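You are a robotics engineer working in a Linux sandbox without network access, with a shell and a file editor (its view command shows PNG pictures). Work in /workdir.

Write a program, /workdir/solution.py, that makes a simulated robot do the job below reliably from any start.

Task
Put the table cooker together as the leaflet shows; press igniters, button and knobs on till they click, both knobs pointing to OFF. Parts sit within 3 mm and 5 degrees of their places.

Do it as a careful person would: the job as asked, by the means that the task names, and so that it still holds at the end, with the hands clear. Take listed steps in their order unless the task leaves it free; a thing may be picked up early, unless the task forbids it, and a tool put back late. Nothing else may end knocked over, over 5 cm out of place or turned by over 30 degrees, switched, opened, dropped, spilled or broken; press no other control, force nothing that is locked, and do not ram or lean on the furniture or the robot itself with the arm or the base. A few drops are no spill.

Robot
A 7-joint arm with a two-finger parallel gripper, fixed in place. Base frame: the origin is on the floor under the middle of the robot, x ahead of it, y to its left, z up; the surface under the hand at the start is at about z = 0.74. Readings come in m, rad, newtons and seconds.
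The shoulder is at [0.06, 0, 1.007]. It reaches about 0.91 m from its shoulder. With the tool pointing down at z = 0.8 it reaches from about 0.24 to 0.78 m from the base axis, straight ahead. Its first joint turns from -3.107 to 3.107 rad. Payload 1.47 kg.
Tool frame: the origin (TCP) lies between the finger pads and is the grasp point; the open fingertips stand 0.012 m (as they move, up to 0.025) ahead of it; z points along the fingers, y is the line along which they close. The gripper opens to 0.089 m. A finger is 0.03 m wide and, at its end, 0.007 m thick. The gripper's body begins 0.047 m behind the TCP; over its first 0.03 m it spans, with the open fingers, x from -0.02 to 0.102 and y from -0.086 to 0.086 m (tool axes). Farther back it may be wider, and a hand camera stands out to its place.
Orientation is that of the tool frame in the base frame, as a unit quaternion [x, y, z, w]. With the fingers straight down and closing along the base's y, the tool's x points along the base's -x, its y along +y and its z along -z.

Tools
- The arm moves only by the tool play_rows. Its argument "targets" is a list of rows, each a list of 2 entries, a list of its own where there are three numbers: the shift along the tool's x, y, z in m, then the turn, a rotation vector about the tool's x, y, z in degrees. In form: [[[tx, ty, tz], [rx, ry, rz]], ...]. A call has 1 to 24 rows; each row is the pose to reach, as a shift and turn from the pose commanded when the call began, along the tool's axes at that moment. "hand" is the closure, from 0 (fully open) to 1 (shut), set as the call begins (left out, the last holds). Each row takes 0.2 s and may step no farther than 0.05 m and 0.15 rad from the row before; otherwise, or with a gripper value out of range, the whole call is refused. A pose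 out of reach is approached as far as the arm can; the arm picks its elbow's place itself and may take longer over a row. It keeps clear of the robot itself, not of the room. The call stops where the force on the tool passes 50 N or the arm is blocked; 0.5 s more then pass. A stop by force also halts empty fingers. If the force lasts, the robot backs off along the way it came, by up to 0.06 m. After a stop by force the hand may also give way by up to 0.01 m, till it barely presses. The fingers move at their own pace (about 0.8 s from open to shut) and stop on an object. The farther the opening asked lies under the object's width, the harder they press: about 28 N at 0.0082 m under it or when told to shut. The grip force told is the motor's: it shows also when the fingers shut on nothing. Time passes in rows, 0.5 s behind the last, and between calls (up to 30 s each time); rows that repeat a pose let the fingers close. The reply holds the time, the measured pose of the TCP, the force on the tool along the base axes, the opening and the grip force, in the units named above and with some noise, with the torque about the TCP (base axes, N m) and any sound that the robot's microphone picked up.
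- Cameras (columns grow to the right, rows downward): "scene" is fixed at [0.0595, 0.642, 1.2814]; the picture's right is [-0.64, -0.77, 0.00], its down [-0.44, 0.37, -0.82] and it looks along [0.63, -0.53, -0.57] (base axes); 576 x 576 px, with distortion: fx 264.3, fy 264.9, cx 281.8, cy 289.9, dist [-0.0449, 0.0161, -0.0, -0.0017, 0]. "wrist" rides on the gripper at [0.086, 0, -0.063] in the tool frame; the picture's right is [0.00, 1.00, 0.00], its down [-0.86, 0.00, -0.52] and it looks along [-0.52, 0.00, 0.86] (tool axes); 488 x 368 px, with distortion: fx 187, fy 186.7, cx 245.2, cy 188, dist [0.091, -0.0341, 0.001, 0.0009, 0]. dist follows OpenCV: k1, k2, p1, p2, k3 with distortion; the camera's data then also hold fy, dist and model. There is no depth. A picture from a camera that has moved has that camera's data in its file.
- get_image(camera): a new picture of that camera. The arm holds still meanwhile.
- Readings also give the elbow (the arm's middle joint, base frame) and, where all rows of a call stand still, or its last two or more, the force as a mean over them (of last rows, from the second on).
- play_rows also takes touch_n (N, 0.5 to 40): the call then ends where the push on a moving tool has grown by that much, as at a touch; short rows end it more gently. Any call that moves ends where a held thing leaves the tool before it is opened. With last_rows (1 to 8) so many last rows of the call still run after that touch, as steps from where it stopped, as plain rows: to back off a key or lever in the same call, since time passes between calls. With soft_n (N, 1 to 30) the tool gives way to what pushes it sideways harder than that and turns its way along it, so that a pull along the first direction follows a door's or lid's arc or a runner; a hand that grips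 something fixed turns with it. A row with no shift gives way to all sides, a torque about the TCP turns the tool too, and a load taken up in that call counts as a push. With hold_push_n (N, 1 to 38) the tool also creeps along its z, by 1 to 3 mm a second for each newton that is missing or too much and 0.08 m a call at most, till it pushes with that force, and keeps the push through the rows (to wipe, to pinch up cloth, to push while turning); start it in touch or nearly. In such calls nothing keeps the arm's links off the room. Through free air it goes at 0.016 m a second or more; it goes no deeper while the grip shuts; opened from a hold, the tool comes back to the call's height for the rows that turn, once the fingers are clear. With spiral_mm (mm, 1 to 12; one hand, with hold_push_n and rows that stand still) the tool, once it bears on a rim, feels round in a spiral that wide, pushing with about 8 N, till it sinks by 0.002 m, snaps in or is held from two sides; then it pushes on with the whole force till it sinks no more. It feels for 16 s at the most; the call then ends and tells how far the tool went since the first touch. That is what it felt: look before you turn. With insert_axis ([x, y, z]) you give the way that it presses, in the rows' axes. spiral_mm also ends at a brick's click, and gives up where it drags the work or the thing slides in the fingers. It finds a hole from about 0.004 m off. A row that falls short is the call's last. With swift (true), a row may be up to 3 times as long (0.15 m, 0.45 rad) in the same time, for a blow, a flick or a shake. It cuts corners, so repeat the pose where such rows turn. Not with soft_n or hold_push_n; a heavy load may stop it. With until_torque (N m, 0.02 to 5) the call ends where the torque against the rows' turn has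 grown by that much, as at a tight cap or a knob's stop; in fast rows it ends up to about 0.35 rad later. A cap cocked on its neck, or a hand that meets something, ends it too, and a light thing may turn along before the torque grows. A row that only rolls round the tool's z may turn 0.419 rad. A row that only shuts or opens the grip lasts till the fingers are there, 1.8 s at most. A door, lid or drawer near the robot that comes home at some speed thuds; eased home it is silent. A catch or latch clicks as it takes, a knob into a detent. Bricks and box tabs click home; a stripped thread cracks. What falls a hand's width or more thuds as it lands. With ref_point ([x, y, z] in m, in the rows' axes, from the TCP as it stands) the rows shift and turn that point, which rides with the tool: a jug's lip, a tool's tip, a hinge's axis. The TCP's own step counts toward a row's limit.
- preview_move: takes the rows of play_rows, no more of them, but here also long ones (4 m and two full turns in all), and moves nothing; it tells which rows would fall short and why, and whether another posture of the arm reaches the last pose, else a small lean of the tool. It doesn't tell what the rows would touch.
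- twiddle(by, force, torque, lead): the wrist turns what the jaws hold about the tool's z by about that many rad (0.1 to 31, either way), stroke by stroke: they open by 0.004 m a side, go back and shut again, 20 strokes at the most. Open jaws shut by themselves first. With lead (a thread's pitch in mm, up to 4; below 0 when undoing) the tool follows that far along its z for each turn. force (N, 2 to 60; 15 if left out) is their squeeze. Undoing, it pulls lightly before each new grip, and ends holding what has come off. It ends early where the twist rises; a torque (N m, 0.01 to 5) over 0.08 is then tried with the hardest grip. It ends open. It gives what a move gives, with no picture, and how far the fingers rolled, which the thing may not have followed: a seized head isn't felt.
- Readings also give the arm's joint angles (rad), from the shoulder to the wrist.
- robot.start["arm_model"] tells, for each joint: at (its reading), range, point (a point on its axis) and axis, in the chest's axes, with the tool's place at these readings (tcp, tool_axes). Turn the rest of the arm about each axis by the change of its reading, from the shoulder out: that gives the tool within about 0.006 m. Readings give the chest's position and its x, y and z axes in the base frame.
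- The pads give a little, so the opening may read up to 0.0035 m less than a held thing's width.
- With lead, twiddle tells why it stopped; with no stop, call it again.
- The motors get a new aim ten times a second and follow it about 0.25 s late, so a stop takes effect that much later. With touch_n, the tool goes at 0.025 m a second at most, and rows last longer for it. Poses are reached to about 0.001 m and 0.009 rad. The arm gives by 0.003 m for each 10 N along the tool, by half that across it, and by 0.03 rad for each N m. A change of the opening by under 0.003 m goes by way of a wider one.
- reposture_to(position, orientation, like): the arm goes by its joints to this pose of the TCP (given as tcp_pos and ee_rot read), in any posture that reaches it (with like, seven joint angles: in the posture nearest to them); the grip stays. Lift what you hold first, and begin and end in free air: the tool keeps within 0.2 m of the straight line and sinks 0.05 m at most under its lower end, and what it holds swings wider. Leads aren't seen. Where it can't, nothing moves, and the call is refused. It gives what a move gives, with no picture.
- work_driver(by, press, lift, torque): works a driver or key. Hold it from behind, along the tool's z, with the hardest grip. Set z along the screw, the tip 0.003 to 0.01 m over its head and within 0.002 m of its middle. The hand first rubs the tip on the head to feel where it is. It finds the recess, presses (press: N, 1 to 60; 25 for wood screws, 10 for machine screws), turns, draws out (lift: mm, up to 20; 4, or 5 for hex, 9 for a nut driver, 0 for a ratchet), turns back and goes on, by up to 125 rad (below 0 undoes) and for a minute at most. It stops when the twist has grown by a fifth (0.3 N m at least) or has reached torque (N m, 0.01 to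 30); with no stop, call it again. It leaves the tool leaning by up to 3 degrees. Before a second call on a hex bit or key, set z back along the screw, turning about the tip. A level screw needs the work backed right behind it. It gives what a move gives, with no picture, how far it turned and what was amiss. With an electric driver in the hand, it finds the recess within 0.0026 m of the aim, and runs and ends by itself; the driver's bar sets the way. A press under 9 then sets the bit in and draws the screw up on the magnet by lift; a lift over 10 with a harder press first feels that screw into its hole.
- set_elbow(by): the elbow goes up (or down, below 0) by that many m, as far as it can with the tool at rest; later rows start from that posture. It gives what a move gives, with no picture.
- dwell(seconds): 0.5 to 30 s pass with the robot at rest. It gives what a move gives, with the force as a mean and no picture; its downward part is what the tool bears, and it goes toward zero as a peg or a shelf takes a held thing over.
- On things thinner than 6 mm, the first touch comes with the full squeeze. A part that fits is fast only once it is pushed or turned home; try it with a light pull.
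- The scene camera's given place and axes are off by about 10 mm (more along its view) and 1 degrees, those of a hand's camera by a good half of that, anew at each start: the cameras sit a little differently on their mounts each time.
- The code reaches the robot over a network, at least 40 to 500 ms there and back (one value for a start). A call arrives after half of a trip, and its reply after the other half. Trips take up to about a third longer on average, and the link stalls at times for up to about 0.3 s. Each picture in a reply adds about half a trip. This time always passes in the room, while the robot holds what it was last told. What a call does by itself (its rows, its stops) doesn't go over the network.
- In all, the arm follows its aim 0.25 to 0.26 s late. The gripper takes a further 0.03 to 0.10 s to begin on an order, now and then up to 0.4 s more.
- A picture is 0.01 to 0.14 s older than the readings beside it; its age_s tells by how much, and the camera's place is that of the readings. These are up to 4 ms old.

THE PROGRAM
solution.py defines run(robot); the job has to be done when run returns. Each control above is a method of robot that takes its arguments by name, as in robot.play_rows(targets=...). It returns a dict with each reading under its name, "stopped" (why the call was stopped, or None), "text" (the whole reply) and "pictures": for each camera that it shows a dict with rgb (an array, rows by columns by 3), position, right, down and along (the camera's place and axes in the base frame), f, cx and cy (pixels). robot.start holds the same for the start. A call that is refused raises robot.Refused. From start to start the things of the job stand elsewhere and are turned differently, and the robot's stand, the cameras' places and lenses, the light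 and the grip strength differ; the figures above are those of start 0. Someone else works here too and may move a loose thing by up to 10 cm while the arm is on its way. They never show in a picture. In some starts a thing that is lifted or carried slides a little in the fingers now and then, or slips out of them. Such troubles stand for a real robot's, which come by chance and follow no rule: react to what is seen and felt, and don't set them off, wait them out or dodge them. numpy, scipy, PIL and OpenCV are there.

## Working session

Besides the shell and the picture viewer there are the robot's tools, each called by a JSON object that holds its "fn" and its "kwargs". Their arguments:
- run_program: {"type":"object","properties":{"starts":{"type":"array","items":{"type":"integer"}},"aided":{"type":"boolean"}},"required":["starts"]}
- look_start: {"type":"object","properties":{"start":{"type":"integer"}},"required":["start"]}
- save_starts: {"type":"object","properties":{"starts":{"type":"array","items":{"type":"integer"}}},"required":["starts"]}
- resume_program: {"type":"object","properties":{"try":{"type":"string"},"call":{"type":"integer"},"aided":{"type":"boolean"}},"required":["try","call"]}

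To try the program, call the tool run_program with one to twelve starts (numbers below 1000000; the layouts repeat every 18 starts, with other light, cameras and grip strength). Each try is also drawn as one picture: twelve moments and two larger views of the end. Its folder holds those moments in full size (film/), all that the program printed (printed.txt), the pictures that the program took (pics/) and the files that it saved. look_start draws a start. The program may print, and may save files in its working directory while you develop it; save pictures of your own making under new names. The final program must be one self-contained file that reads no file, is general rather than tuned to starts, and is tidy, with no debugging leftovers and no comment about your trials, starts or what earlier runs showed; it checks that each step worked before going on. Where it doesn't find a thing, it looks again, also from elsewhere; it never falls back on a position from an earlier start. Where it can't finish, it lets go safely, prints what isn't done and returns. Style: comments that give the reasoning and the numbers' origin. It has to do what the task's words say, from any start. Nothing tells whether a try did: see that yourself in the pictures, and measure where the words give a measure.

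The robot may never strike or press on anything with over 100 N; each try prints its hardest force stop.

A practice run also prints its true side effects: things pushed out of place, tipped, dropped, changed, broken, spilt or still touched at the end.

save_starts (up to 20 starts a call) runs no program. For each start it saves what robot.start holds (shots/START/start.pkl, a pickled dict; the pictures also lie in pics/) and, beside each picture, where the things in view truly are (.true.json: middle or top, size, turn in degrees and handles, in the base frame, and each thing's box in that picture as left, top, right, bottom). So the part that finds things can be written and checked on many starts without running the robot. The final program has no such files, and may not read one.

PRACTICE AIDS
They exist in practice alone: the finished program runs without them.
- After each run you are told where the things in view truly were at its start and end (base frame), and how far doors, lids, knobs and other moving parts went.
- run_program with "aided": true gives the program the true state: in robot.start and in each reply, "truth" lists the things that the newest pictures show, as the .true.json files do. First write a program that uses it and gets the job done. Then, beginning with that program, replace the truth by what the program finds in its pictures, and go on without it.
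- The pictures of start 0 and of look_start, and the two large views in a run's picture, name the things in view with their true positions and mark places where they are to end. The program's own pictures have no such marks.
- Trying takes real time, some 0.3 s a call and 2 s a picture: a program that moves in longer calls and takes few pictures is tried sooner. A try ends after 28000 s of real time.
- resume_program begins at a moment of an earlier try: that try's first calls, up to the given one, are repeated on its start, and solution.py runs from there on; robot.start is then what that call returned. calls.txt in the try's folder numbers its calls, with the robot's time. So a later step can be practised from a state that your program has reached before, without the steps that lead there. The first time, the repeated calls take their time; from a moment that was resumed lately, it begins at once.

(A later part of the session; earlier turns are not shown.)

{"fn": "run_program", "kwargs": {"starts": [72,73,74,75,76,77,78,79,80,81,82,83], "aided": true}}

```text
start 72: the program ran to its end; ended at 773 s after 398 calls; force stops 0; side effects: none; picture: runs/019_start72/film.png
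truly, at the start (base frame, m): table cooker middle [0.555, 0.184, 0.774], turned -90.0 degrees; drip ring middle [0.637, 0.599, 0.754], turned 127.0 degrees; large burner body middle [0.753, 0.441, 0.753], turned 37.0 degrees; large flame crown middle [0.51, 0.428, 0.754], turned 52.0 degrees; large flame cap middle [0.369, 0.232, 0.746], turned 174.0 degrees; pan support middle [0.463, 0.567, 0.769], turned 97.0 degrees; drip ring middle [0.711, -0.159, 0.754], turned 173.0 degrees; small burner body middle [0.485, -0.141, 0.761], turned -30.0 degrees; small flame crown middle [0.365, -0.075, 0.753], turned 0.0 degrees; small flame cap middle [0.482, -0.033, 0.754], turned -180.0 degrees; pan support middle [0.495, -0.275, 0.765], turned 151.0 degrees; igniter middle [0.36, 0.165, 0.75], turned 179.0 degrees; gas knob middle [0.357, 0.407, 0.759], turned 166.0 degrees; igniter middle [0.406, 0.119, 0.75], turned -65.0 degrees; gas knob middle [0.359, 0.02, 0.751], turned 146.0 degrees; spark button middle [0.373, 0.091, 0.747], turned 6.0 degrees
truly, at the end (base frame, m): table cooker middle [0.555, 0.184, 0.774], turned -90.0 degrees; drip ring middle [0.569, 0.269, 0.795], turned 111.0 degrees; large burner body middle [0.57, 0.27, 0.799], turned 23.0 degrees; large flame crown middle [0.57, 0.27, 0.814], turned 37.0 degrees; large flame cap middle [0.57, 0.27, 0.82], turned 174.0 degrees; pan support middle [0.57, 0.269, 0.813], turned 0.0 degrees; drip ring middle [0.571, 0.1, 0.795], turned -171.0 degrees; small burner body middle [0.57, 0.099, 0.799], turned 0.0 degrees; small flame crown middle [0.571, 0.099, 0.814], turned 14.0 degrees; small flame cap middle [0.57, 0.1, 0.82], turned -104.0 degrees; pan support middle [0.571, 0.1, 0.813], turned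 -180.0 degrees; gas knob middle [0.466, 0.099, 0.811], turned -90.0 degrees; igniter middle [0.541, 0.269, 0.797], turned -80.0 degrees; gas knob middle [0.466, 0.269, 0.811], turned -90.0 degrees; spark button middle [0.466, 0.184, 0.808], turned 7.0 degrees; table cooker leaflet middle [0.838, 0.17, 0.873], turned -90.0 degrees
The cooker is assembled.
calls 398 time 773.2 2944 cpu 293

start 73: the program ran to its end; ended at 883 s after 426 calls; force stops 0; side effects: none; picture: runs/019_start73/film.png
truly, at the start (base frame, m): table cooker middle [0.455, 0.034, 0.774], turned -90.0 degrees; drip ring middle [0.54, 0.399, 0.754], turned -90.0 degrees; large burner body middle [0.505, 0.282, 0.761], turned 83.0 degrees; large flame crown middle [0.671, 0.39, 0.746], turned -124.0 degrees; large flame cap middle [0.417, 0.264, 0.754], turned -90.0 degrees; pan support middle [0.338, 0.464, 0.765], turned -22.0 degrees; drip ring middle [0.622, -0.334, 0.754], turned -125.0 degrees; small burner body middle [0.689, -0.217, 0.753], turned 68.0 degrees; small flame crown middle [0.466, -0.209, 0.754], turned 35.0 degrees; small flame cap middle [0.497, -0.387, 0.754], turned -56.0 degrees; pan support middle [0.328, -0.405, 0.765], turned -82.0 degrees; igniter middle [0.257, 0.171, 0.75], turned -17.0 degrees; gas knob middle [0.264, 0.218, 0.757], turned -130.0 degrees; igniter middle [0.243, -0.182, 0.75], turned 13.0 degrees; gas knob middle [0.282, -0.091, 0.751], turned -115.0 degrees; spark button middle [0.298, 0.078, 0.747], turned -173.0 degrees
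truly, at the end (base frame, m): table cooker middle [0.455, 0.034, 0.774], turned -90.0 degrees; drip ring middle [0.47, 0.12, 0.795], turned -118.0 degrees; large burner body middle [0.47, 0.119, 0.799], turned 67.0 degrees; large flame crown middle [0.47, 0.119, 0.814], turned -173.0 degrees; large flame cap middle [0.47, 0.119, 0.82], turned -121.0 degrees; pan support middle [0.471, 0.12, 0.813], turned -90.0 degrees; drip ring middle [0.47, -0.052, 0.795], turned -97.0 degrees; small burner body middle [0.47, -0.051, 0.799], turned 143.0 degrees; small flame crown middle [0.47, -0.05, 0.814], turned 65.0 degrees; small flame cap middle [0.471, -0.05, 0.82], turned -10.0 degrees; pan support middle [0.47, -0.052, 0.813], turned 0.0 degrees; igniter middle [0.441, 0.119, 0.797], turned -62.0 degrees; gas knob middle [0.366, -0.051, 0.811], turned -89.0 degrees; igniter middle [0.441, -0.051, 0.797], turned 58.0 degrees; gas knob middle [0.366, 0.119, 0.811], turned -90.0 degrees; spark button middle [0.366, 0.034, 0.808], turned -172.0 degrees
large flame crown: it slipped out of the fingers
right gas knob: the arm fell short of it
The cooker is assembled.
calls 426 time 882.8 3034 cpu 300

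start 74: the program ran to its end; ended at 898 s after 471 calls; force stops 0; side effects: none; picture: runs/019_start74/film.png
truly, at the start (base frame, m): table cooker middle [0.455, 0.134, 0.774], turned -90.0 degrees; drip ring middle [0.565, 0.591, 0.753], turned 148.0 degrees; large burner body middle [0.52, 0.439, 0.761], turned 94.0 degrees; large flame crown middle [0.722, 0.377, 0.746], turned -92.0 degrees; large flame cap middle [0.444, 0.397, 0.754], turned -36.0 degrees; pan support middle [0.333, 0.553, 0.769], turned 21.0 degrees; drip ring middle [0.596, -0.221, 0.754], turned -127.0 degrees; small burner body middle [0.379, -0.081, 0.761], turned 158.0 degrees; small flame crown middle [0.286, 0.212, 0.746], turned 95.0 degrees; small flame cap middle [0.286, -0.023, 0.746], turned 126.0 degrees; pan support middle [0.405, -0.267, 0.769], turned 71.0 degrees; igniter middle [0.378, 0.386, 0.758], turned 86.0 degrees; gas knob middle [0.248, 0.405, 0.751], turned 81.0 degrees; igniter middle [0.408, -0.145, 0.758], turned -113.0 degrees; gas knob middle [0.271, 0.085, 0.751], turned -160.0 degrees; spark button middle [0.484, -0.119, 0.755], turned 100.0 degrees
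truly, at the end (base frame, m): table cooker middle [0.455, 0.134, 0.774], turned -90.0 degrees; drip ring middle [0.471, 0.049, 0.795], turned 58.0 degrees; large burner body middle [0.47, 0.22, 0.799], turned 75.0 degrees; large flame crown middle [0.47, 0.22, 0.814], turned 145.0 degrees; large flame cap middle [0.47, 0.219, 0.82], turned -52.0 degrees; pan support middle [0.471, 0.22, 0.813], turned 0.0 degrees; drip ring middle [0.47, 0.219, 0.795], turned -81.0 degrees; small burner body middle [0.47, 0.05, 0.799], turned 140.0 degrees; small flame crown middle [0.47, 0.05, 0.814], turned 75.0 degrees; small flame cap middle [0.47, 0.051, 0.82], turned 128.0 degrees; pan support middle [0.469, 0.049, 0.813], turned 90.0 degrees; igniter middle [0.441, 0.049, 0.797], turned 41.0 degrees; gas knob middle [0.366, 0.049, 0.811], turned -90.0 degrees; gas knob middle [0.366, 0.219, 0.811], turned -90.0 degrees; spark button middle [0.366, 0.134, 0.808], turned 144.0 degrees; table cooker leaflet middle [0.74, 0.095, 0.873], turned -87.0 degrees
small burner body: it slipped out of the fingers
large flame crown: it slipped out of the fingers
right gas knob: there is no clear way for the arm
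The cooker is assembled.
calls 471 time 897.5 3135 cpu 343

start 75: the program ran to its end; ended at 690 s after 381 calls; force stops 0; side effects: none; picture: runs/019_start75/film.png
truly, at the start (base frame, m): table cooker middle [0.333, 0.381, 0.774], turned -45.0 degrees; drip ring middle [0.192, 0.73, 0.754], turned 31.0 degrees; large burner body middle [0.13, 0.353, 0.753], turned 22.0 degrees; large flame crown middle [0.139, 0.603, 0.754], turned -80.0 degrees; large flame cap middle [0.078, 0.527, 0.754], turned 71.0 degrees; pan support middle [-0.07, 0.632, 0.765], turned 28.0 degrees; drip ring middle [0.691, 0.163, 0.754], turned -90.0 degrees; small burner body middle [0.656, 0.305, 0.759], turned 92.0 degrees; small flame crown middle [0.556, 0.245, 0.754], turned 91.0 degrees; small flame cap middle [0.263, 0.202, 0.746], turned -180.0 degrees; pan support middle [0.539, 0.005, 0.765], turned -97.0 degrees; igniter middle [0.18, 0.281, 0.75], turned 157.0 degrees; gas knob middle [0.05, 0.429, 0.759], turned 27.0 degrees; igniter middle [0.215, 0.269, 0.75], turned 164.0 degrees; gas knob middle [0.47, 0.207, 0.759], turned -82.0 degrees; spark button middle [0.329, 0.109, 0.747], turned 58.0 degrees
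truly, at the end (base frame, m): table cooker middle [0.333, 0.381, 0.774], turned -45.0 degrees; drip ring middle [0.283, 0.451, 0.795], turned -58.0 degrees; large burner body middle [0.283, 0.452, 0.799], turned 8.0 degrees; large flame crown middle [0.283, 0.452, 0.814], turned -110.0 degrees; large flame cap middle [0.283, 0.452, 0.82], turned 40.0 degrees; pan support middle [0.283, 0.453, 0.813], turned -45.0 degrees; drip ring middle [0.404, 0.332, 0.795], turned -88.0 degrees; small burner body middle [0.404, 0.332, 0.799], turned 45.0 degrees; small flame crown middle [0.404, 0.332, 0.814], turned 107.0 degrees; small flame cap middle [0.404, 0.332, 0.82], turned -179.0 degrees; pan support middle [0.404, 0.332, 0.813], turned -45.0 degrees; igniter middle [0.383, 0.311, 0.797], turned 142.0 degrees; gas knob middle [0.21, 0.378, 0.811], turned -45.0 degrees; gas knob middle [0.33, 0.258, 0.811], turned -45.0 degrees; spark button middle [0.27, 0.318, 0.808], turned 87.0 degrees; yellow prep board middle [0.549, 0.151, 0.747], turned -45.0 degrees
right drip ring: it slipped out of the fingers
The cooker is assembled.
calls 381 time 690.3 2865 cpu 291

start 76: the program ran to its end; ended at 733 s after 376 calls; force stops 0; side effects: none; picture: runs/019_start76/film.png
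truly, at the start (base frame, m): table cooker middle [0.555, 0.084, 0.774], turned -90.0 degrees; drip ring middle [0.739, 0.435, 0.752], turned 42.0 degrees; large burner body middle [0.662, 0.313, 0.761], turned 90.0 degrees; large flame crown middle [0.384, 0.077, 0.746], turned -167.0 degrees; large flame cap middle [0.517, 0.314, 0.754], turned -90.0 degrees; pan support middle [0.397, 0.52, 0.765], turned 77.0 degrees; drip ring middle [0.647, -0.367, 0.754], turned 104.0 degrees; small burner body middle [0.696, -0.258, 0.761], turned -116.0 degrees; small flame crown middle [0.596, -0.223, 0.754], turned -107.0 degrees; small flame cap middle [0.522, -0.156, 0.754], turned -61.0 degrees; pan support middle [0.461, -0.353, 0.769], turned -13.0 degrees; igniter middle [0.544, 0.48, 0.758], turned -107.0 degrees; gas knob middle [0.441, 0.29, 0.759], turned -60.0 degrees; igniter middle [0.401, -0.067, 0.75], turned 130.0 degrees; gas knob middle [0.441, -0.147, 0.759], turned -72.0 degrees; spark button middle [0.36, -0.035, 0.747], turned 160.0 degrees
truly, at the end (base frame, m): table cooker middle [0.554, 0.084, 0.774], turned -90.0 degrees; drip ring middle [0.569, -0.001, 0.795], turned 56.0 degrees; large burner body middle [0.57, 0.169, 0.799], turned 75.0 degrees; large flame crown middle [0.57, 0.169, 0.814], turned -167.0 degrees; large flame cap middle [0.57, 0.17, 0.82], turned -120.0 degrees; pan support middle [0.569, -0.001, 0.813], turned 0.0 degrees; drip ring middle [0.57, 0.169, 0.795], turned 161.0 degrees; small burner body middle [0.57, -0.001, 0.799], turned -102.0 degrees; small flame crown middle [0.57, -0.001, 0.814], turned -77.0 degrees; small flame cap middle [0.569, -0.001, 0.82], turned -47.0 degrees; pan support middle [0.57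, 0.169, 0.813], turned 0.0 degrees; gas knob middle [0.465, 0.169, 0.811], turned -90.0 degrees; igniter middle [0.541, -0.001, 0.797], turned 147.0 degrees; gas knob middle [0.465, -0.001, 0.811], turned -90.0 degrees; spark button middle [0.465, 0.084, 0.808], turned 174.0 degrees; table cooker leaflet middle [0.85, 0.118, 0.873], turned -90.0 degrees
The cooker is assembled.
calls 376 time 732.7 2851 cpu 280

start 77: the program ran to its end; ended at 653 s after 359 calls; force stops 0; side effects: none; picture: runs/019_start77/film.png
truly, at the start (base frame, m): table cooker middle [0.505, 0.134, 0.774], turned -90.0 degrees; drip ring middle [0.568, 0.607, 0.752], turned 164.0 degrees; large burner body middle [0.609, 0.407, 0.761], turned -60.0 degrees; large flame crown middle [0.353, 0.57, 0.754], turned -2.0 degrees; large flame cap middle [0.624, 0.485, 0.754], turned -178.0 degrees; pan support middle [0.342, 0.422, 0.769], turned -51.0 degrees; drip ring middle [0.679, -0.232, 0.753], turned 75.0 degrees; small burner body middle [0.543, -0.122, 0.761], turned 129.0 degrees; small flame crown middle [0.562, -0.29, 0.754], turned 21.0 degrees; small flame cap middle [0.467, -0.096, 0.754], turned -90.0 degrees; pan support middle [0.444, -0.314, 0.765], turned 85.0 degrees; igniter middle [0.36, 0.163, 0.75], turned 78.0 degrees; gas knob middle [0.315, 0.214, 0.751], turned 111.0 degrees; igniter middle [0.576, -0.212, 0.758], turned 56.0 degrees; gas knob middle [0.322, 0.079, 0.751], turned -127.0 degrees; spark button middle [0.357, -0.004, 0.747], turned 166.0 degrees
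truly, at the end (base frame, m): table cooker middle [0.505, 0.134, 0.774], turned -90.0 degrees; drip ring middle [0.52, 0.22, 0.795], turned 104.0 degrees; large burner body middle [0.52, 0.219, 0.799], turned -60.0 degrees; large flame crown middle [0.521, 0.219, 0.814], turned -33.0 degrees; large flame cap middle [0.521, 0.219, 0.82], turned 168.0 degrees; pan support middle [0.521, 0.219, 0.813], turned -90.0 degrees; drip ring middle [0.52, 0.049, 0.795], turned 106.0 degrees; small burner body middle [0.52, 0.049, 0.799], turned 144.0 degrees; small flame crown middle [0.521, 0.049, 0.814], turned 51.0 degrees; small flame cap middle [0.52, 0.049, 0.82], turned -74.0 degrees; pan support middle [0.521, 0.049, 0.813], turned 90.0 degrees; gas knob middle [0.416, 0.219, 0.811], turned -90.0 degrees; igniter middle [0.491, 0.049, 0.797], turned 71.0 degrees; gas knob middle [0.416, 0.049, 0.811], turned -90.0 degrees; spark button middle [0.416, 0.134, 0.808], turned -179.0 degrees; yellow prep board middle [0.495, -0.181, 0.747], turned -90.0 degrees
The cooker is assembled.
calls 359 time 653.2 2731 cpu 258

start 78: the program ran to its end; ended at 812 s after 472 calls; force stops 0; side effects: none; picture: runs/019_start78/film.png
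truly, at the start (base frame, m): table cooker middle [0.455, -0.166, 0.774], turned -90.0 degrees; drip ring middle [0.54, 0.199, 0.754], turned -90.0 degrees; large burner body middle [0.579, 0.038, 0.761], turned -87.0 degrees; large flame crown middle [0.72, 0.194, 0.746], turned -51.0 degrees; large flame cap middle [0.263, 0.069, 0.752], turned -162.0 degrees; pan support middle [0.354, 0.24, 0.769], turned 10.0 degrees; drip ring middle [0.531, -0.571, 0.754], turned 113.0 degrees; small burner body middle [0.751, -0.406, 0.753], turned -150.0 degrees; small flame crown middle [0.286, -0.27, 0.746], turned -98.0 degrees; small flame cap middle [0.272, -0.191, 0.746], turned 53.0 degrees; pan support middle [0.36, -0.531, 0.769], turned -78.0 degrees; igniter middle [0.507, 0.292, 0.745], turned -175.0 degrees; gas knob middle [0.405, 0.098, 0.759], turned -45.0 degrees; gas knob middle [0.469, -0.375, 0.759], turned 151.0 degrees; spark button middle [0.409, -0.407, 0.755], turned 109.0 degrees; green prep board middle [0.445, 0.149, 0.747], turned -90.0 degrees
truly, at the end (base frame, m): table cooker middle [0.454, -0.166, 0.774], turned -90.0 degrees; drip ring middle [0.469, -0.08, 0.795], turned -121.0 degrees; large burner body middle [0.47, -0.081, 0.799], turned -102.0 degrees; large flame crown middle [0.469, -0.081, 0.814], turned -81.0 degrees; large flame cap middle [0.469, -0.08, 0.82], turned 157.0 degrees; pan support middle [0.471, -0.08, 0.813], turned 0.0 degrees; drip ring middle [0.47, -0.251, 0.795], turned -141.0 degrees; small burner body middle [0.47, -0.251, 0.799], turned 165.0 degrees; small flame crown middle [0.47, -0.25, 0.814], turned -113.0 degrees; small flame cap middle [0.47, -0.25, 0.82], turned 68.0 degrees; pan support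 middle [0.47, -0.251, 0.813], turned 0.0 degrees; igniter middle [0.441, -0.251, 0.797], turned -68.0 degrees; gas knob middle [0.365, -0.081, 0.811], turned -90.0 degrees; igniter middle [0.441, -0.081, 0.797], turned 68.0 degrees; gas knob middle [0.366, -0.251, 0.811], turned -90.0 degrees; spark button middle [0.365, -0.166, 0.808], turned 124.0 degrees
small burner body: the fingers met something on their way down
The cooker is assembled.
calls 472 time 811.6 3122 cpu 315

start 79: the program did not end by itself; ended at 496 s after 280 calls; force stops 0; side effects: none; picture: runs/019_start79/film.png
truly, at the start (base frame, m): table cooker middle [0.368, 0.416, 0.774], turned -45.0 degrees; drip ring middle [0.11, 0.746, 0.754], turned -174.0 degrees; large burner body middle [0.149, 0.341, 0.753], turned 153.0 degrees; large flame crown middle [0.219, 0.621, 0.754], turned -151.0 degrees; large flame cap middle [0.117, 0.523, 0.754], turned 135.0 degrees; pan support middle [-0.02, 0.597, 0.765], turned 35.0 degrees; drip ring middle [0.745, 0.159, 0.754], turned 146.0 degrees; small burner body middle [0.721, 0.38, 0.753], turned 55.0 degrees; small flame crown middle [0.343, 0.204, 0.746], turned -125.0 degrees; small flame cap middle [0.482, 0.195, 0.754], turned 46.0 degrees; pan support middle [0.581, 0.053, 0.769], turned 67.0 degrees; gas knob middle [0.065, 0.44, 0.755], turned 32.0 degrees; igniter middle [0.239, 0.301, 0.75], turned -61.0 degrees; gas knob middle [0.558, 0.296, 0.759], turned 172.0 degrees; spark button middle [0.3, 0.244, 0.747], turned 166.0 degrees; yellow prep board middle [0.584, 0.187, 0.747], turned -45.0 degrees
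truly, at the end (base frame, m): table cooker middle [0.368, 0.416, 0.774], turned -45.0 degrees; drip ring middle [0.319, 0.487, 0.795], turned -113.0 degrees; large burner body middle [0.319, 0.487, 0.799], turned 167.0 degrees; large flame crown middle [0.319, 0.487, 0.814], turned -166.0 degrees; large flame cap middle [0.318, 0.486, 0.82], turned 104.0 degrees; pan support middle [-0.02, 0.597, 0.765], turned 35.0 degrees; drip ring middle [0.438, 0.367, 0.795], turned -124.0 degrees; small burner body middle [0.439, 0.366, 0.799], turned 76.0 degrees; small flame crown middle [0.439, 0.365, 0.814], turned -108.0 degrees; small flame cap middle [0.438, 0.365, 0.82], turned 61.0 degrees; pan support middle [0.581, 0.053, 0.769], turned 67.0 degrees; gas knob middle [0.065, 0.44, 0.755], turned 32.0 degrees; igniter middle [0.299, 0.467, 0.797], turned -77.0 degrees; gas knob middle [0.558, 0.296, 0.759], turned 172.0 degrees; spark button middle [0.3, 0.244, 0.747], turned 166.0 degrees; yellow prep board middle [0.584, 0.187, 0.747], turned -45.0 degrees
large burner body: the fingers closed to 0 mm instead of 42 mm

start 80: the program ran to its end; ended at 736 s after 431 calls; force stops 0; side effects: none; picture: runs/019_start80/film.png
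truly, at the start (base frame, m): table cooker middle [0.455, 0.134, 0.774], turned -90.0 degrees; drip ring middle [0.54, 0.499, 0.754], turned -90.0 degrees; large burner body middle [0.701, 0.423, 0.753], turned -53.0 degrees; large flame crown middle [0.503, 0.364, 0.754], turned -90.0 degrees; large flame cap middle [0.584, 0.349, 0.754], turned 88.0 degrees; pan support middle [0.336, 0.587, 0.765], turned -9.0 degrees; drip ring middle [0.588, -0.238, 0.754], turned -144.0 degrees; small burner body middle [0.534, -0.083, 0.761], turned 33.0 degrees; small flame crown middle [0.29, 0.097, 0.746], turned -152.0 degrees; small flame cap middle [0.258, -0.204, 0.747], turned -159.0 degrees; pan support middle [0.397, -0.319, 0.765], turned 95.0 degrees; igniter middle [0.291, 0.183, 0.75], turned 55.0 degrees; gas knob middle [0.297, 0.239, 0.751], turned 114.0 degrees; gas knob middle [0.355, -0.107, 0.759], turned 145.0 degrees; spark button middle [0.601, -0.109, 0.755], turned 113.0 degrees; table cooker leaflet middle [0.742, 0.127, 0.873], turned -88.0 degrees
truly, at the end (base frame, m): table cooker middle [0.454, 0.134, 0.774], turned -90.0 degrees; drip ring middle [0.469, 0.219, 0.795], turned -105.0 degrees; large burner body middle [0.47, 0.219, 0.799], turned -97.0 degrees; large flame crown middle [0.47, 0.22, 0.814], turned -105.0 degrees; large flame cap middle [0.47, 0.219, 0.82], turned 87.0 degrees; pan support middle [0.471, 0.22, 0.813], turned -90.0 degrees; drip ring middle [0.469, 0.049, 0.795], turned -113.0 degrees; small burner body middle [0.47, 0.049, 0.799], turned 47.0 degrees; small flame crown middle [0.469, 0.049, 0.814], turned -132.0 degrees; small flame cap middle [0.469, 0.048, 0.82], turned -158.0 degrees; pan support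 middle [0.47, 0.05, 0.813], turned -179.0 degrees; igniter middle [0.441, 0.219, 0.797], turned 10.0 degrees; gas knob middle [0.365, 0.219, 0.811], turned -90.0 degrees; gas knob middle [0.365, 0.049, 0.811], turned -90.0 degrees; spark button middle [0.365, 0.134, 0.808], turned 157.0 degrees; table cooker leaflet middle [0.742, 0.127, 0.873], turned -88.0 degrees
small flame crown: it slipped out of the fingers
The cooker is assembled.
calls 431 time 735.6 2879 cpu 291

start 81: the program ran to its end; ended at 672 s after 384 calls; force stops 0; side effects: none; picture: runs/019_start81/film.png
truly, at the start (base frame, m): table cooker middle [0.505, 0.134, 0.774], turned -90.0 degrees; drip ring middle [0.599, 0.586, 0.753], turned -76.0 degrees; large burner body middle [0.546, 0.418, 0.761], turned 153.0 degrees; large flame crown middle [0.374, 0.4, 0.754], turned 9.0 degrees; large flame cap middle [0.452, 0.391, 0.754], turned 179.0 degrees; pan support middle [0.434, 0.54, 0.769], turned -10.0 degrees; drip ring middle [0.582, -0.246, 0.754], turned -87.0 degrees; small burner body middle [0.619, -0.132, 0.761], turned 110.0 degrees; small flame crown middle [0.711, -0.145, 0.746], turned -74.0 degrees; small flame cap middle [0.484, -0.181, 0.754], turned 174.0 degrees; pan support middle [0.354, -0.303, 0.765], turned -162.0 degrees; igniter middle [0.305, 0.406, 0.75], turned 119.0 degrees; gas knob middle [0.333, 0.225, 0.751], turned -39.0 degrees; igniter middle [0.348, -0.188, 0.758], turned -97.0 degrees; gas knob middle [0.554, -0.118, 0.759], turned 59.0 degrees; spark button middle [0.623, -0.316, 0.755], turned -76.0 degrees
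truly, at the end (base frame, m): table cooker middle [0.505, 0.134, 0.774], turned -90.0 degrees; drip ring middle [0.521, 0.219, 0.795], turned -151.0 degrees; large burner body middle [0.519, 0.22, 0.799], turned 137.0 degrees; large flame crown middle [0.519, 0.22, 0.814], turned -6.0 degrees; large flame cap middle [0.519, 0.219, 0.82], turned 163.0 degrees; pan support middle [0.52, 0.219, 0.813], turned -90.0 degrees; drip ring middle [0.521, 0.05, 0.795], turned -56.0 degrees; small burner body middle [0.52, 0.049, 0.799], turned 125.0 degrees; small flame crown middle [0.521, 0.049, 0.814], turned -58.0 degrees; small flame cap middle [0.521, 0.049, 0.82], turned -157.0 degrees; pan support middle [0.52, 0.05, 0.813], turned 180.0 degrees; gas knob middle [0.416, 0.219, 0.811], turned -90.0 degrees; igniter middle [0.491, 0.049, 0.797], turned -68.0 degrees; gas knob middle [0.416, 0.049, 0.811], turned -90.0 degrees; spark button middle [0.416, 0.134, 0.808], turned -31.0 degrees; table cooker leaflet middle [0.796, 0.164, 0.873], turned -89.0 degrees
right pan support: it slipped out of the fingers
The cooker is assembled.
calls 384 time 672.0 2861 cpu 289

start 82: the program ran to its end; ended at 895 s after 447 calls; force stops 0; side effects: none; picture: runs/019_start82/film.png
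truly, at the start (base frame, m): table cooker middle [0.455, 0.034, 0.774], turned -90.0 degrees; drip ring middle [0.591, 0.484, 0.753], turned 3.0 degrees; large burner body middle [0.447, 0.42, 0.761], turned 3.0 degrees; large flame crown middle [0.679, 0.363, 0.746], turned -98.0 degrees; large flame cap middle [0.287, 0.14, 0.746], turned -2.0 degrees; pan support middle [0.298, 0.427, 0.765], turned 109.0 degrees; drip ring middle [0.606, -0.354, 0.754], turned 89.0 degrees; small burner body middle [0.671, -0.247, 0.753], turned 13.0 degrees; small flame crown middle [0.284, -0.053, 0.746], turned 156.0 degrees; small flame cap middle [0.417, -0.196, 0.754], turned -90.0 degrees; pan support middle [0.383, -0.375, 0.769], turned -21.0 degrees; igniter middle [0.357, 0.242, 0.758], turned -10.0 degrees; gas knob middle [0.254, 0.222, 0.751], turned -64.0 degrees; igniter middle [0.238, -0.229, 0.75], turned 148.0 degrees; gas knob middle [0.528, -0.248, 0.759], turned -66.0 degrees; spark button middle [0.325, -0.193, 0.755], turned -123.0 degrees
truly, at the end (base frame, m): table cooker middle [0.517, 0.031, 0.774], turned -90.0 degrees; drip ring middle [0.531, 0.116, 0.795], turned -53.0 degrees; large burner body middle [0.531, 0.116, 0.799], turned -31.0 degrees; large flame crown middle [0.53, 0.116, 0.814], turned -83.0 degrees; large flame cap middle [0.53, 0.116, 0.82], turned -18.0 degrees; pan support middle [0.53, 0.118, 0.813], turned 0.0 degrees; drip ring middle [0.531, -0.053, 0.795], turned 105.0 degrees; small burner body middle [0.532, -0.053, 0.799], turned 28.0 degrees; small flame crown middle [0.532, -0.053, 0.814], turned 170.0 degrees; small flame cap middle [0.532, -0.053, 0.82], turned -44.0 degrees; pan support middle [0.531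, -0.053, 0.813], turned 0.0 degrees; igniter middle [0.503, 0.116, 0.797], turned -68.0 degrees; gas knob middle [0.428, 0.116, 0.811], turned -89.0 degrees; igniter middle [0.503, -0.054, 0.797], turned -160.0 degrees; gas knob middle [0.428, -0.054, 0.811], turned -90.0 degrees; spark button middle [0.428, 0.031, 0.808], turned -93.0 degrees
left pan support: it slipped out of the fingers
The cooker is assembled.
calls 447 time 895.3 3214 cpu 285

start 83: the program ran to its end; ended at 720 s after 427 calls; force stops 0; side effects: none; picture: runs/019_start83/film.png
truly, at the start (base frame, m): table cooker middle [0.505, 0.234, 0.774], turned -90.0 degrees; drip ring middle [0.626, 0.605, 0.754], turned 124.0 degrees; large burner body middle [0.648, 0.482, 0.761], turned -106.0 degrees; large flame crown middle [0.553, 0.464, 0.754], turned -90.0 degrees; large flame cap middle [0.467, 0.464, 0.754], turned -90.0 degrees; pan support middle [0.401, 0.7, 0.765], turned 162.0 degrees; drip ring middle [0.675, -0.166, 0.754], turned -26.0 degrees; small burner body middle [0.598, -0.041, 0.761], turned 13.0 degrees; small flame crown middle [0.329, 0.196, 0.746], turned -167.0 degrees; small flame cap middle [0.54, -0.034, 0.754], turned 97.0 degrees; pan support middle [0.441, -0.15, 0.769], turned 177.0 degrees; igniter middle [0.525, 0.69, 0.745], turned -5.0 degrees; gas knob middle [0.322, 0.357, 0.751], turned -78.0 degrees; gas knob middle [0.333, -0.188, 0.759], turned -120.0 degrees; spark button middle [0.343, 0.275, 0.747], turned 118.0 degrees
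truly, at the end (base frame, m): table cooker middle [0.505, 0.234, 0.774], turned -90.0 degrees; drip ring middle [0.52, 0.319, 0.795], turned 139.0 degrees; large burner body middle [0.52, 0.319, 0.799], turned -122.0 degrees; large flame crown middle [0.521, 0.319, 0.814], turned -105.0 degrees; large flame cap middle [0.521, 0.319, 0.82], turned -105.0 degrees; pan support middle [0.521, 0.32, 0.813], turned 90.0 degrees; drip ring middle [0.52, 0.149, 0.795], turned 4.0 degrees; small burner body middle [0.519, 0.149, 0.799], turned 29.0 degrees; small flame crown middle [0.52, 0.15, 0.814], turned 180.0 degrees; small flame cap middle [0.52, 0.15, 0.82], turned 112.0 degrees; pan support middle [0.521, 0.148, 0.813], turned 180.0 degrees; gas knob middle [0.416, 0.319, 0.811], turned -90.0 degrees; igniter middle [0.491, 0.319, 0.797], turned -95.0 degrees; gas knob middle [0.416, 0.149, 0.811], turned -90.0 degrees; spark button middle [0.416, 0.234, 0.808], turned 147.0 degrees; table cooker leaflet middle [0.795, 0.21, 0.873], turned -92.0 degrees
The cooker is assembled.
calls 427 time 719.8 2923 cpu 309
```

```bash
cd /workdir/runs; ls -la 019_start79; cat 019_start79/printed.txt | tail; tail -5 019_start79/calls.txt | cut -c1-300; grep -n -E "cooker \[" 019_start82/log.txt | cut -c1-120 | head -30; dmesg 2>/dev/null | tail -5; free -m
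```

```text
total 1268
drwxr-xr-x  4 agent agent    4096 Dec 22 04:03 .
drwxr-xr-x 81 agent agent    4096 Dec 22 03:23 ..
-rw-r--r--  1 agent agent    6010 Jan  1  1970 calls.txt
drwxr-xr-x  2 agent agent    4096 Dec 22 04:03 film
-rw-r--r--  1 agent agent 1143948 Jan  1  1970 film.png
drwxr-xr-x  2 agent agent    4096 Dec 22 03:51 pics
-rw-r--r--  1 agent agent      63 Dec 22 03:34 printed.txt
-rw-r--r--  1 agent agent  120073 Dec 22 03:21 solution.py
large burner body: the fingers closed to 0 mm instead of 42 mm
276 473.6 s play_rows
277 482.8 s play_rows
278 489.2 s play_rows
279 495.0 s play_rows
280 496.2 s get_image
8:[58 p20 t136] cooker [-0.2 -0.2  0. ] [[0.03 0.48]]
10:[63 p23 t142] cooker [-0.3  0.1  0. ] [[0.79 0.49]]
19:[90 p29 t186] cooker [-1.2  0.3  0. ] [[0.91 0.49]]
29:[117 p33 t230] cooker [-0.4 -0.2  0. ] [[0.86 0.38]]
37:[142 p36 t269] cooker [-1.3  0.3  0. ] [[0.96 0.34]]
46:[166 p40 t302] cooker [ 0.8 -0.5  0. ] [[0.89 0.41]]
56:[190 p43 t351] cooker [ 0.3 -0.2  0. ] [[0.95 0.39]]
64:[213 p46 t385] cooker [ 0.9 -0.4  0. ] [[0.89 0.37]]
72:[238 p49 t418] cooker [-0.1 -0.3  0. ] [[0.97 0.4 ]]
80:[263 p52 t458] cooker [ 0.9 -0.6  0. ] [[0.93 0.5 ]]
88:[285 p55 t512] cooker [ 0.1 -0.5  0. ] [[0.95 0.41]]
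103:[327 p62 t634] cooker [ 0.7 -0.7  0. ] [[0.93 0.45]]
111:[354 p65 t692] cooker [ 0.1 -0.3 -0. ] [[0.92 0.38]]
119:[379 p68 t742] cooker [0.7 0.3 0. ] [[0.86 0.21]]
128:[401 p71 t787] cooker [ 0.1  0.  -0. ] [[0.93 0.19]]
137:[424 p74 t837] cooker [ 0.3 -0.1  0. ] [[0.88 0.19]]
141:[440 p78 t871] cooker [ 0.8 -0.3  0. ] [[0.88 0.38]]
150:[446 p81 t890] cooker [ 0.5 -0.  -0. ] [[0.92 0.37]]
               total        used        free      shared  buff/cache   available
Mem:            3987         370        3435          13         417        3616
Swap:              0           0           0
```

View /workdir/runs/019_start79/film.png

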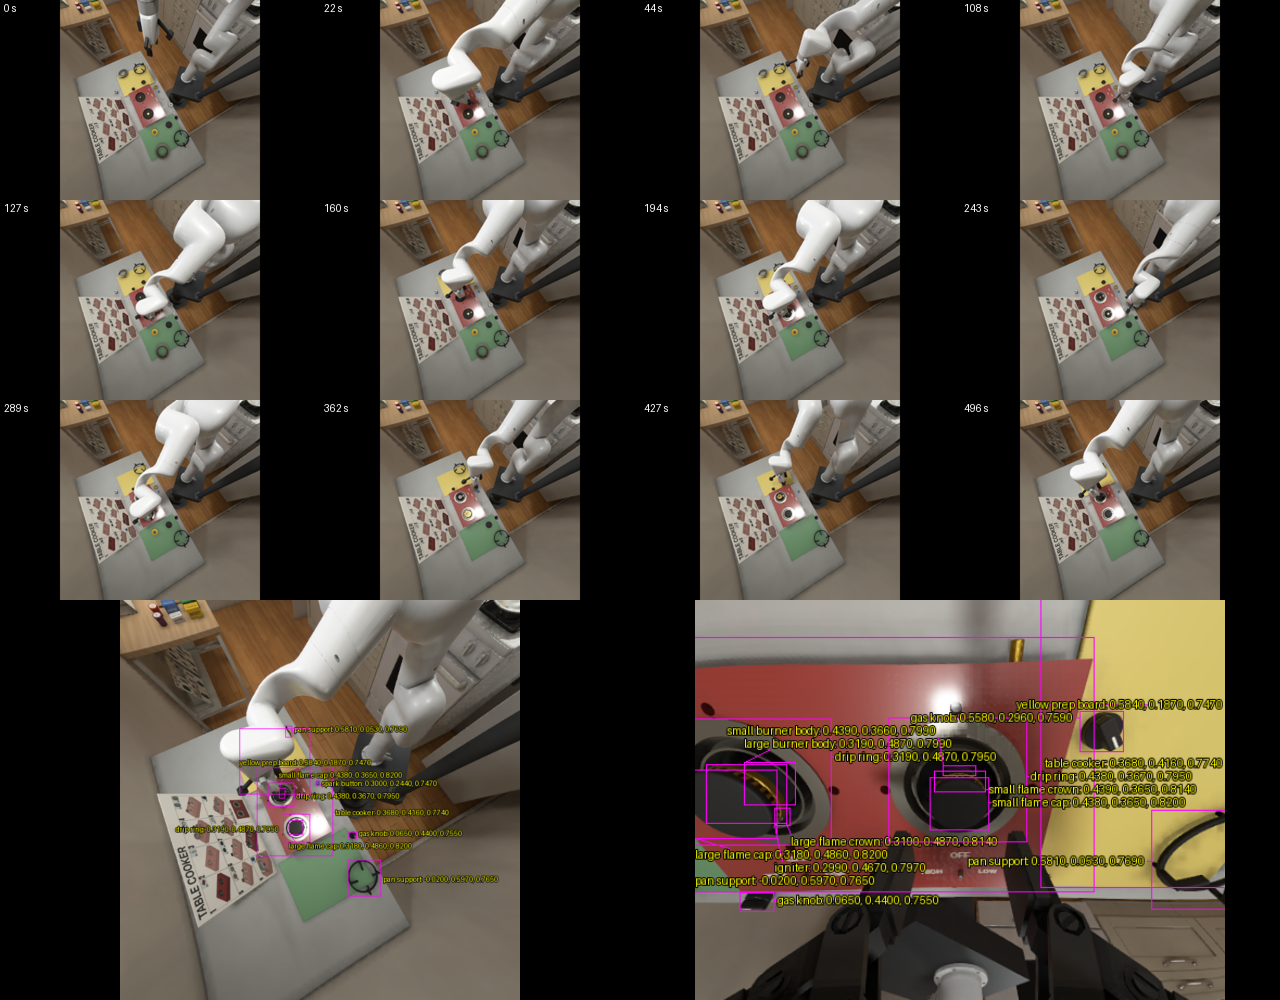

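```bash
cd /workdir/runs; grep -E "fell short of it" -B5 -A8 019_start73/log.txt | cut -c1-190; echo; grep -E "no clear way" -B5 -A7 019_start74/log.txt | cut -c1-190; echo; grep -E "fingers met" -B4 -A4 019_start78/log.txt | cut -c1-190; grep -n "colour\b\|gradients\|\.tone\|redness" /workdir/dev/src/*.py | grep -v "kind.colour\|colour\[" | cut -c1-170
```

```text
[361 p72 t760] short: ach, approached as far as the arm can: row 1 (row 1: the arm would meet the robot's body; short by 0.018 m and 0.0 rad) joints all
[362 p72 t761] short: ach, approached as far as the arm can: row 1 (row 1: the arm would meet the robot's body; short by 0.019 m and 0.0 rad) joints all
[363 p72 t762] short: ach, approached as far as the arm can: row 1 (row 1: the arm would meet the robot's body; short by 0.017 m and 0.0 rad) joints all
[364 p72 t763] short: ach, approached as far as the arm can: row 1 (row 1: the arm would meet the robot's body; short by 0.019 m and 0.0 rad) joints all
[364 p72 t763] short by [  4.9   6.  -16.6] 
!! right gas knob: the arm fell short of it
[365 p72 t765] right gas knob direct R 0.35 tilt 28 lean 12 20 roll 0.1 -1.7 [ 0.366 -0.051  0.8  ]
[369 p73 t774] hover [-0.1  0.   0.2] 29 0.61 0.61 3
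[374 p73 t783] grip 29.9 29.4 [-0.1 -0.3 -0.4] [-1.1, -0.6, 0.9]
[379 p74 t791] in hand [0.76 0.59] [-0.5  0.3  0. ] [-0.4 -1.1  0.2] 0.7
[379 p74 t791] cooker [-0.1 -0.2  0. ] [[0.75 0.19]]
[384 p74 t797] over [ 0.7  0.1 -0.6] [ 0.1 -0.3  0.1]
[385 p74 t799] touch 9.9 drop 0.0 False
[386 p74 t804] spiral [-0.5 -0.2  0.7] True stopped in row 4: it sank and bears again, or is held from t

[375 p74 t710] fallen [([0.251, 0.405, 0.752], 26, -15, np.float64(0.41))]
[375 p74 t710] right gas knob direct R 0.48 tilt 26 lean 36 10 roll -1.9 0.2 [0.367 0.049 0.799]
[378 p75 t727] hover [-0.3  0.1 -0.8] 26 0.41 0.47 3
[382 p75 t732] grip 11.7 11.2 [ 0.1  0.1 -0.3] [0.7, 0.5, 2.2]
[388 p76 t745] in hand [0.22 0.39] [ 7.6 -0.2  7.7] [ -0.2 -17.4  -0.2] 9.3
!! right gas knob: there is no clear way for the arm
[392 p76 t762] set down 4.5 0.0
[396 p76 t771] untwist [-1.9  0.7  2.5  2.4 -0.4  1.4  0.4]
[397 p76 t775] untwisted [ 0.3 -0.5  0.   2.4  0.   1.2 -0. ]
[403 p79 t784] cooker [-0.7 -0.4  0. ] [[0.83 0.29]]
[403 p79 t784] review right drip ring 3
[403 p79 t784] seated [ 0.4 -0.1 -0. ] [-0. -0. -0.] [0.39 0.39 0.39] 
[403 p79 t784] review small burner body 0

[216 p46 t412] seated [-0.6  0.   0. ] [ 0.  0. -0.] [0.8  0.79 0.79] 
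[216 p46 t412] small burner body direct R 0.85 tilt 0 lean 56 56 roll -1.2 -0.1 [ 0.47  -0.251  0.786]
[218 p47 t421] hover [ 0. -0. -0.] 0 0.69 0.68 2
[221 p47 t426] short by [ 1.1 -0.1 -2.4] stopped in row 8: the force on the tool changed by as much as was asked; the commanded pose now lies on the row's line, as far along as the tool got
!! small burner body: the fingers met something on their way down
[228 p50 t434] small burner body direct R 0.85 tilt 0 lean 56 56 roll -1.2 -0.1 [ 0.47  -0.251  0.786]
[230 p51 t469] hover [-0.1 -0.2 -0. ] 0 0.78 0.66 3
[237 p51 t477] grip 32.7 34.0 [ 0.1 -0.7  0.5] [0.4, 0.6, 1.0]
[241 p51 t486] untwist [-0.5 -0.5  0.1  2.4  0.   1.3 -0. ]
/workdir/dev/src/b_models.py:121:    """A sort of part.  It stands on its frame's origin with z up, on a foot of this radius.  Its colour
/workdir/dev/src/b_models.py:124:    def __init__(self, name, count, shape, colour, face, foot, pinches, period=0):
/workdir/dev/src/b_models.py:125:        self.name, self.count, self.shape, self.colour, self.pinches = name, count, shape, colour, pinches
/workdir/dev/src/b_models.py:133:        """Points that show its colour at this pose."""
/workdir/dev/src/c_camera.py:104:    def colour(self):
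/workdir/dev/src/c_camera.py:109:        """Logarithms of green, red : green and green : blue.  A shadow or a colour cast only shifts them."""
/workdir/dev/src/c_camera.py:110:        r, g, b = np.moveaxis(np.log(cv2.GaussianBlur(self.colour, (0, 0), 0.6) + 6), 2, 0)
/workdir/dev/src/c_camera.py:116:        return cv2.GaussianBlur(16 * np.sqrt(self.colour + 4), (0, 0), 0.6)
/workdir/dev/src/c_camera.py:119:    def gradients(self):
/workdir/dev/src/c_camera.py:120:        return [cv2.Scharr(self.tone, cv2.CV_32F, *axis, scale=1 / 32) for axis in ((1, 0), (0, 1))]
/workdir/dev/src/c_camera.py:125:        gx, gy = self.gradients
/workdir/dev/src/c_camera.py:132:        gx, gy = self.gradients
/workdir/dev/src/c_camera.py:138:    def redness(self):
/workdir/dev/src/c_camera.py:141:        r, g, b = np.moveaxis(cv2.GaussianBlur(self.colour, (0, 0), 0.8) + 8, 2, 0)
/workdir/dev/src/c_camera.py:166:    profile = sample(view.tone, pixels[:, None] + steps[:, None] * normals[:, None], cv2.INTER_CUBIC)
/workdir/dev/src/e_table.py:38:        self.grey = None   # the bare table's colour in this light
/workdir/dev/src/e_table.py:84:    def likeness(self, shades, colour, light=LIGHT):
/workdir/dev/src/e_table.py:85:        """How well these shades agree with a colour, from 0 to 1, in the light of this range that suits best."""
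/workdir/dev/src/f_cooker.py:15:    return mean_at(views, points, lambda view: view.redness)
/workdir/dev/src/f_cooker.py:106:    for colour in BOARD_COLOURS:
/workdir/dev/src/f_cooker.py:107:        values = mean_at(views, ground, lambda view: table.likeness(view.shades, colour, (0, 0)).astype(np.float32),
/workdir/dev/src/g_parts.py:19:    """How much of the part's face has the right colour, from 0 to 1; highlights may spoil half of it.
/workdir/dev/src/g_parts.py:93:    """The part with its pose refined.  Its score tells how well the edges and the colour agree."""
```

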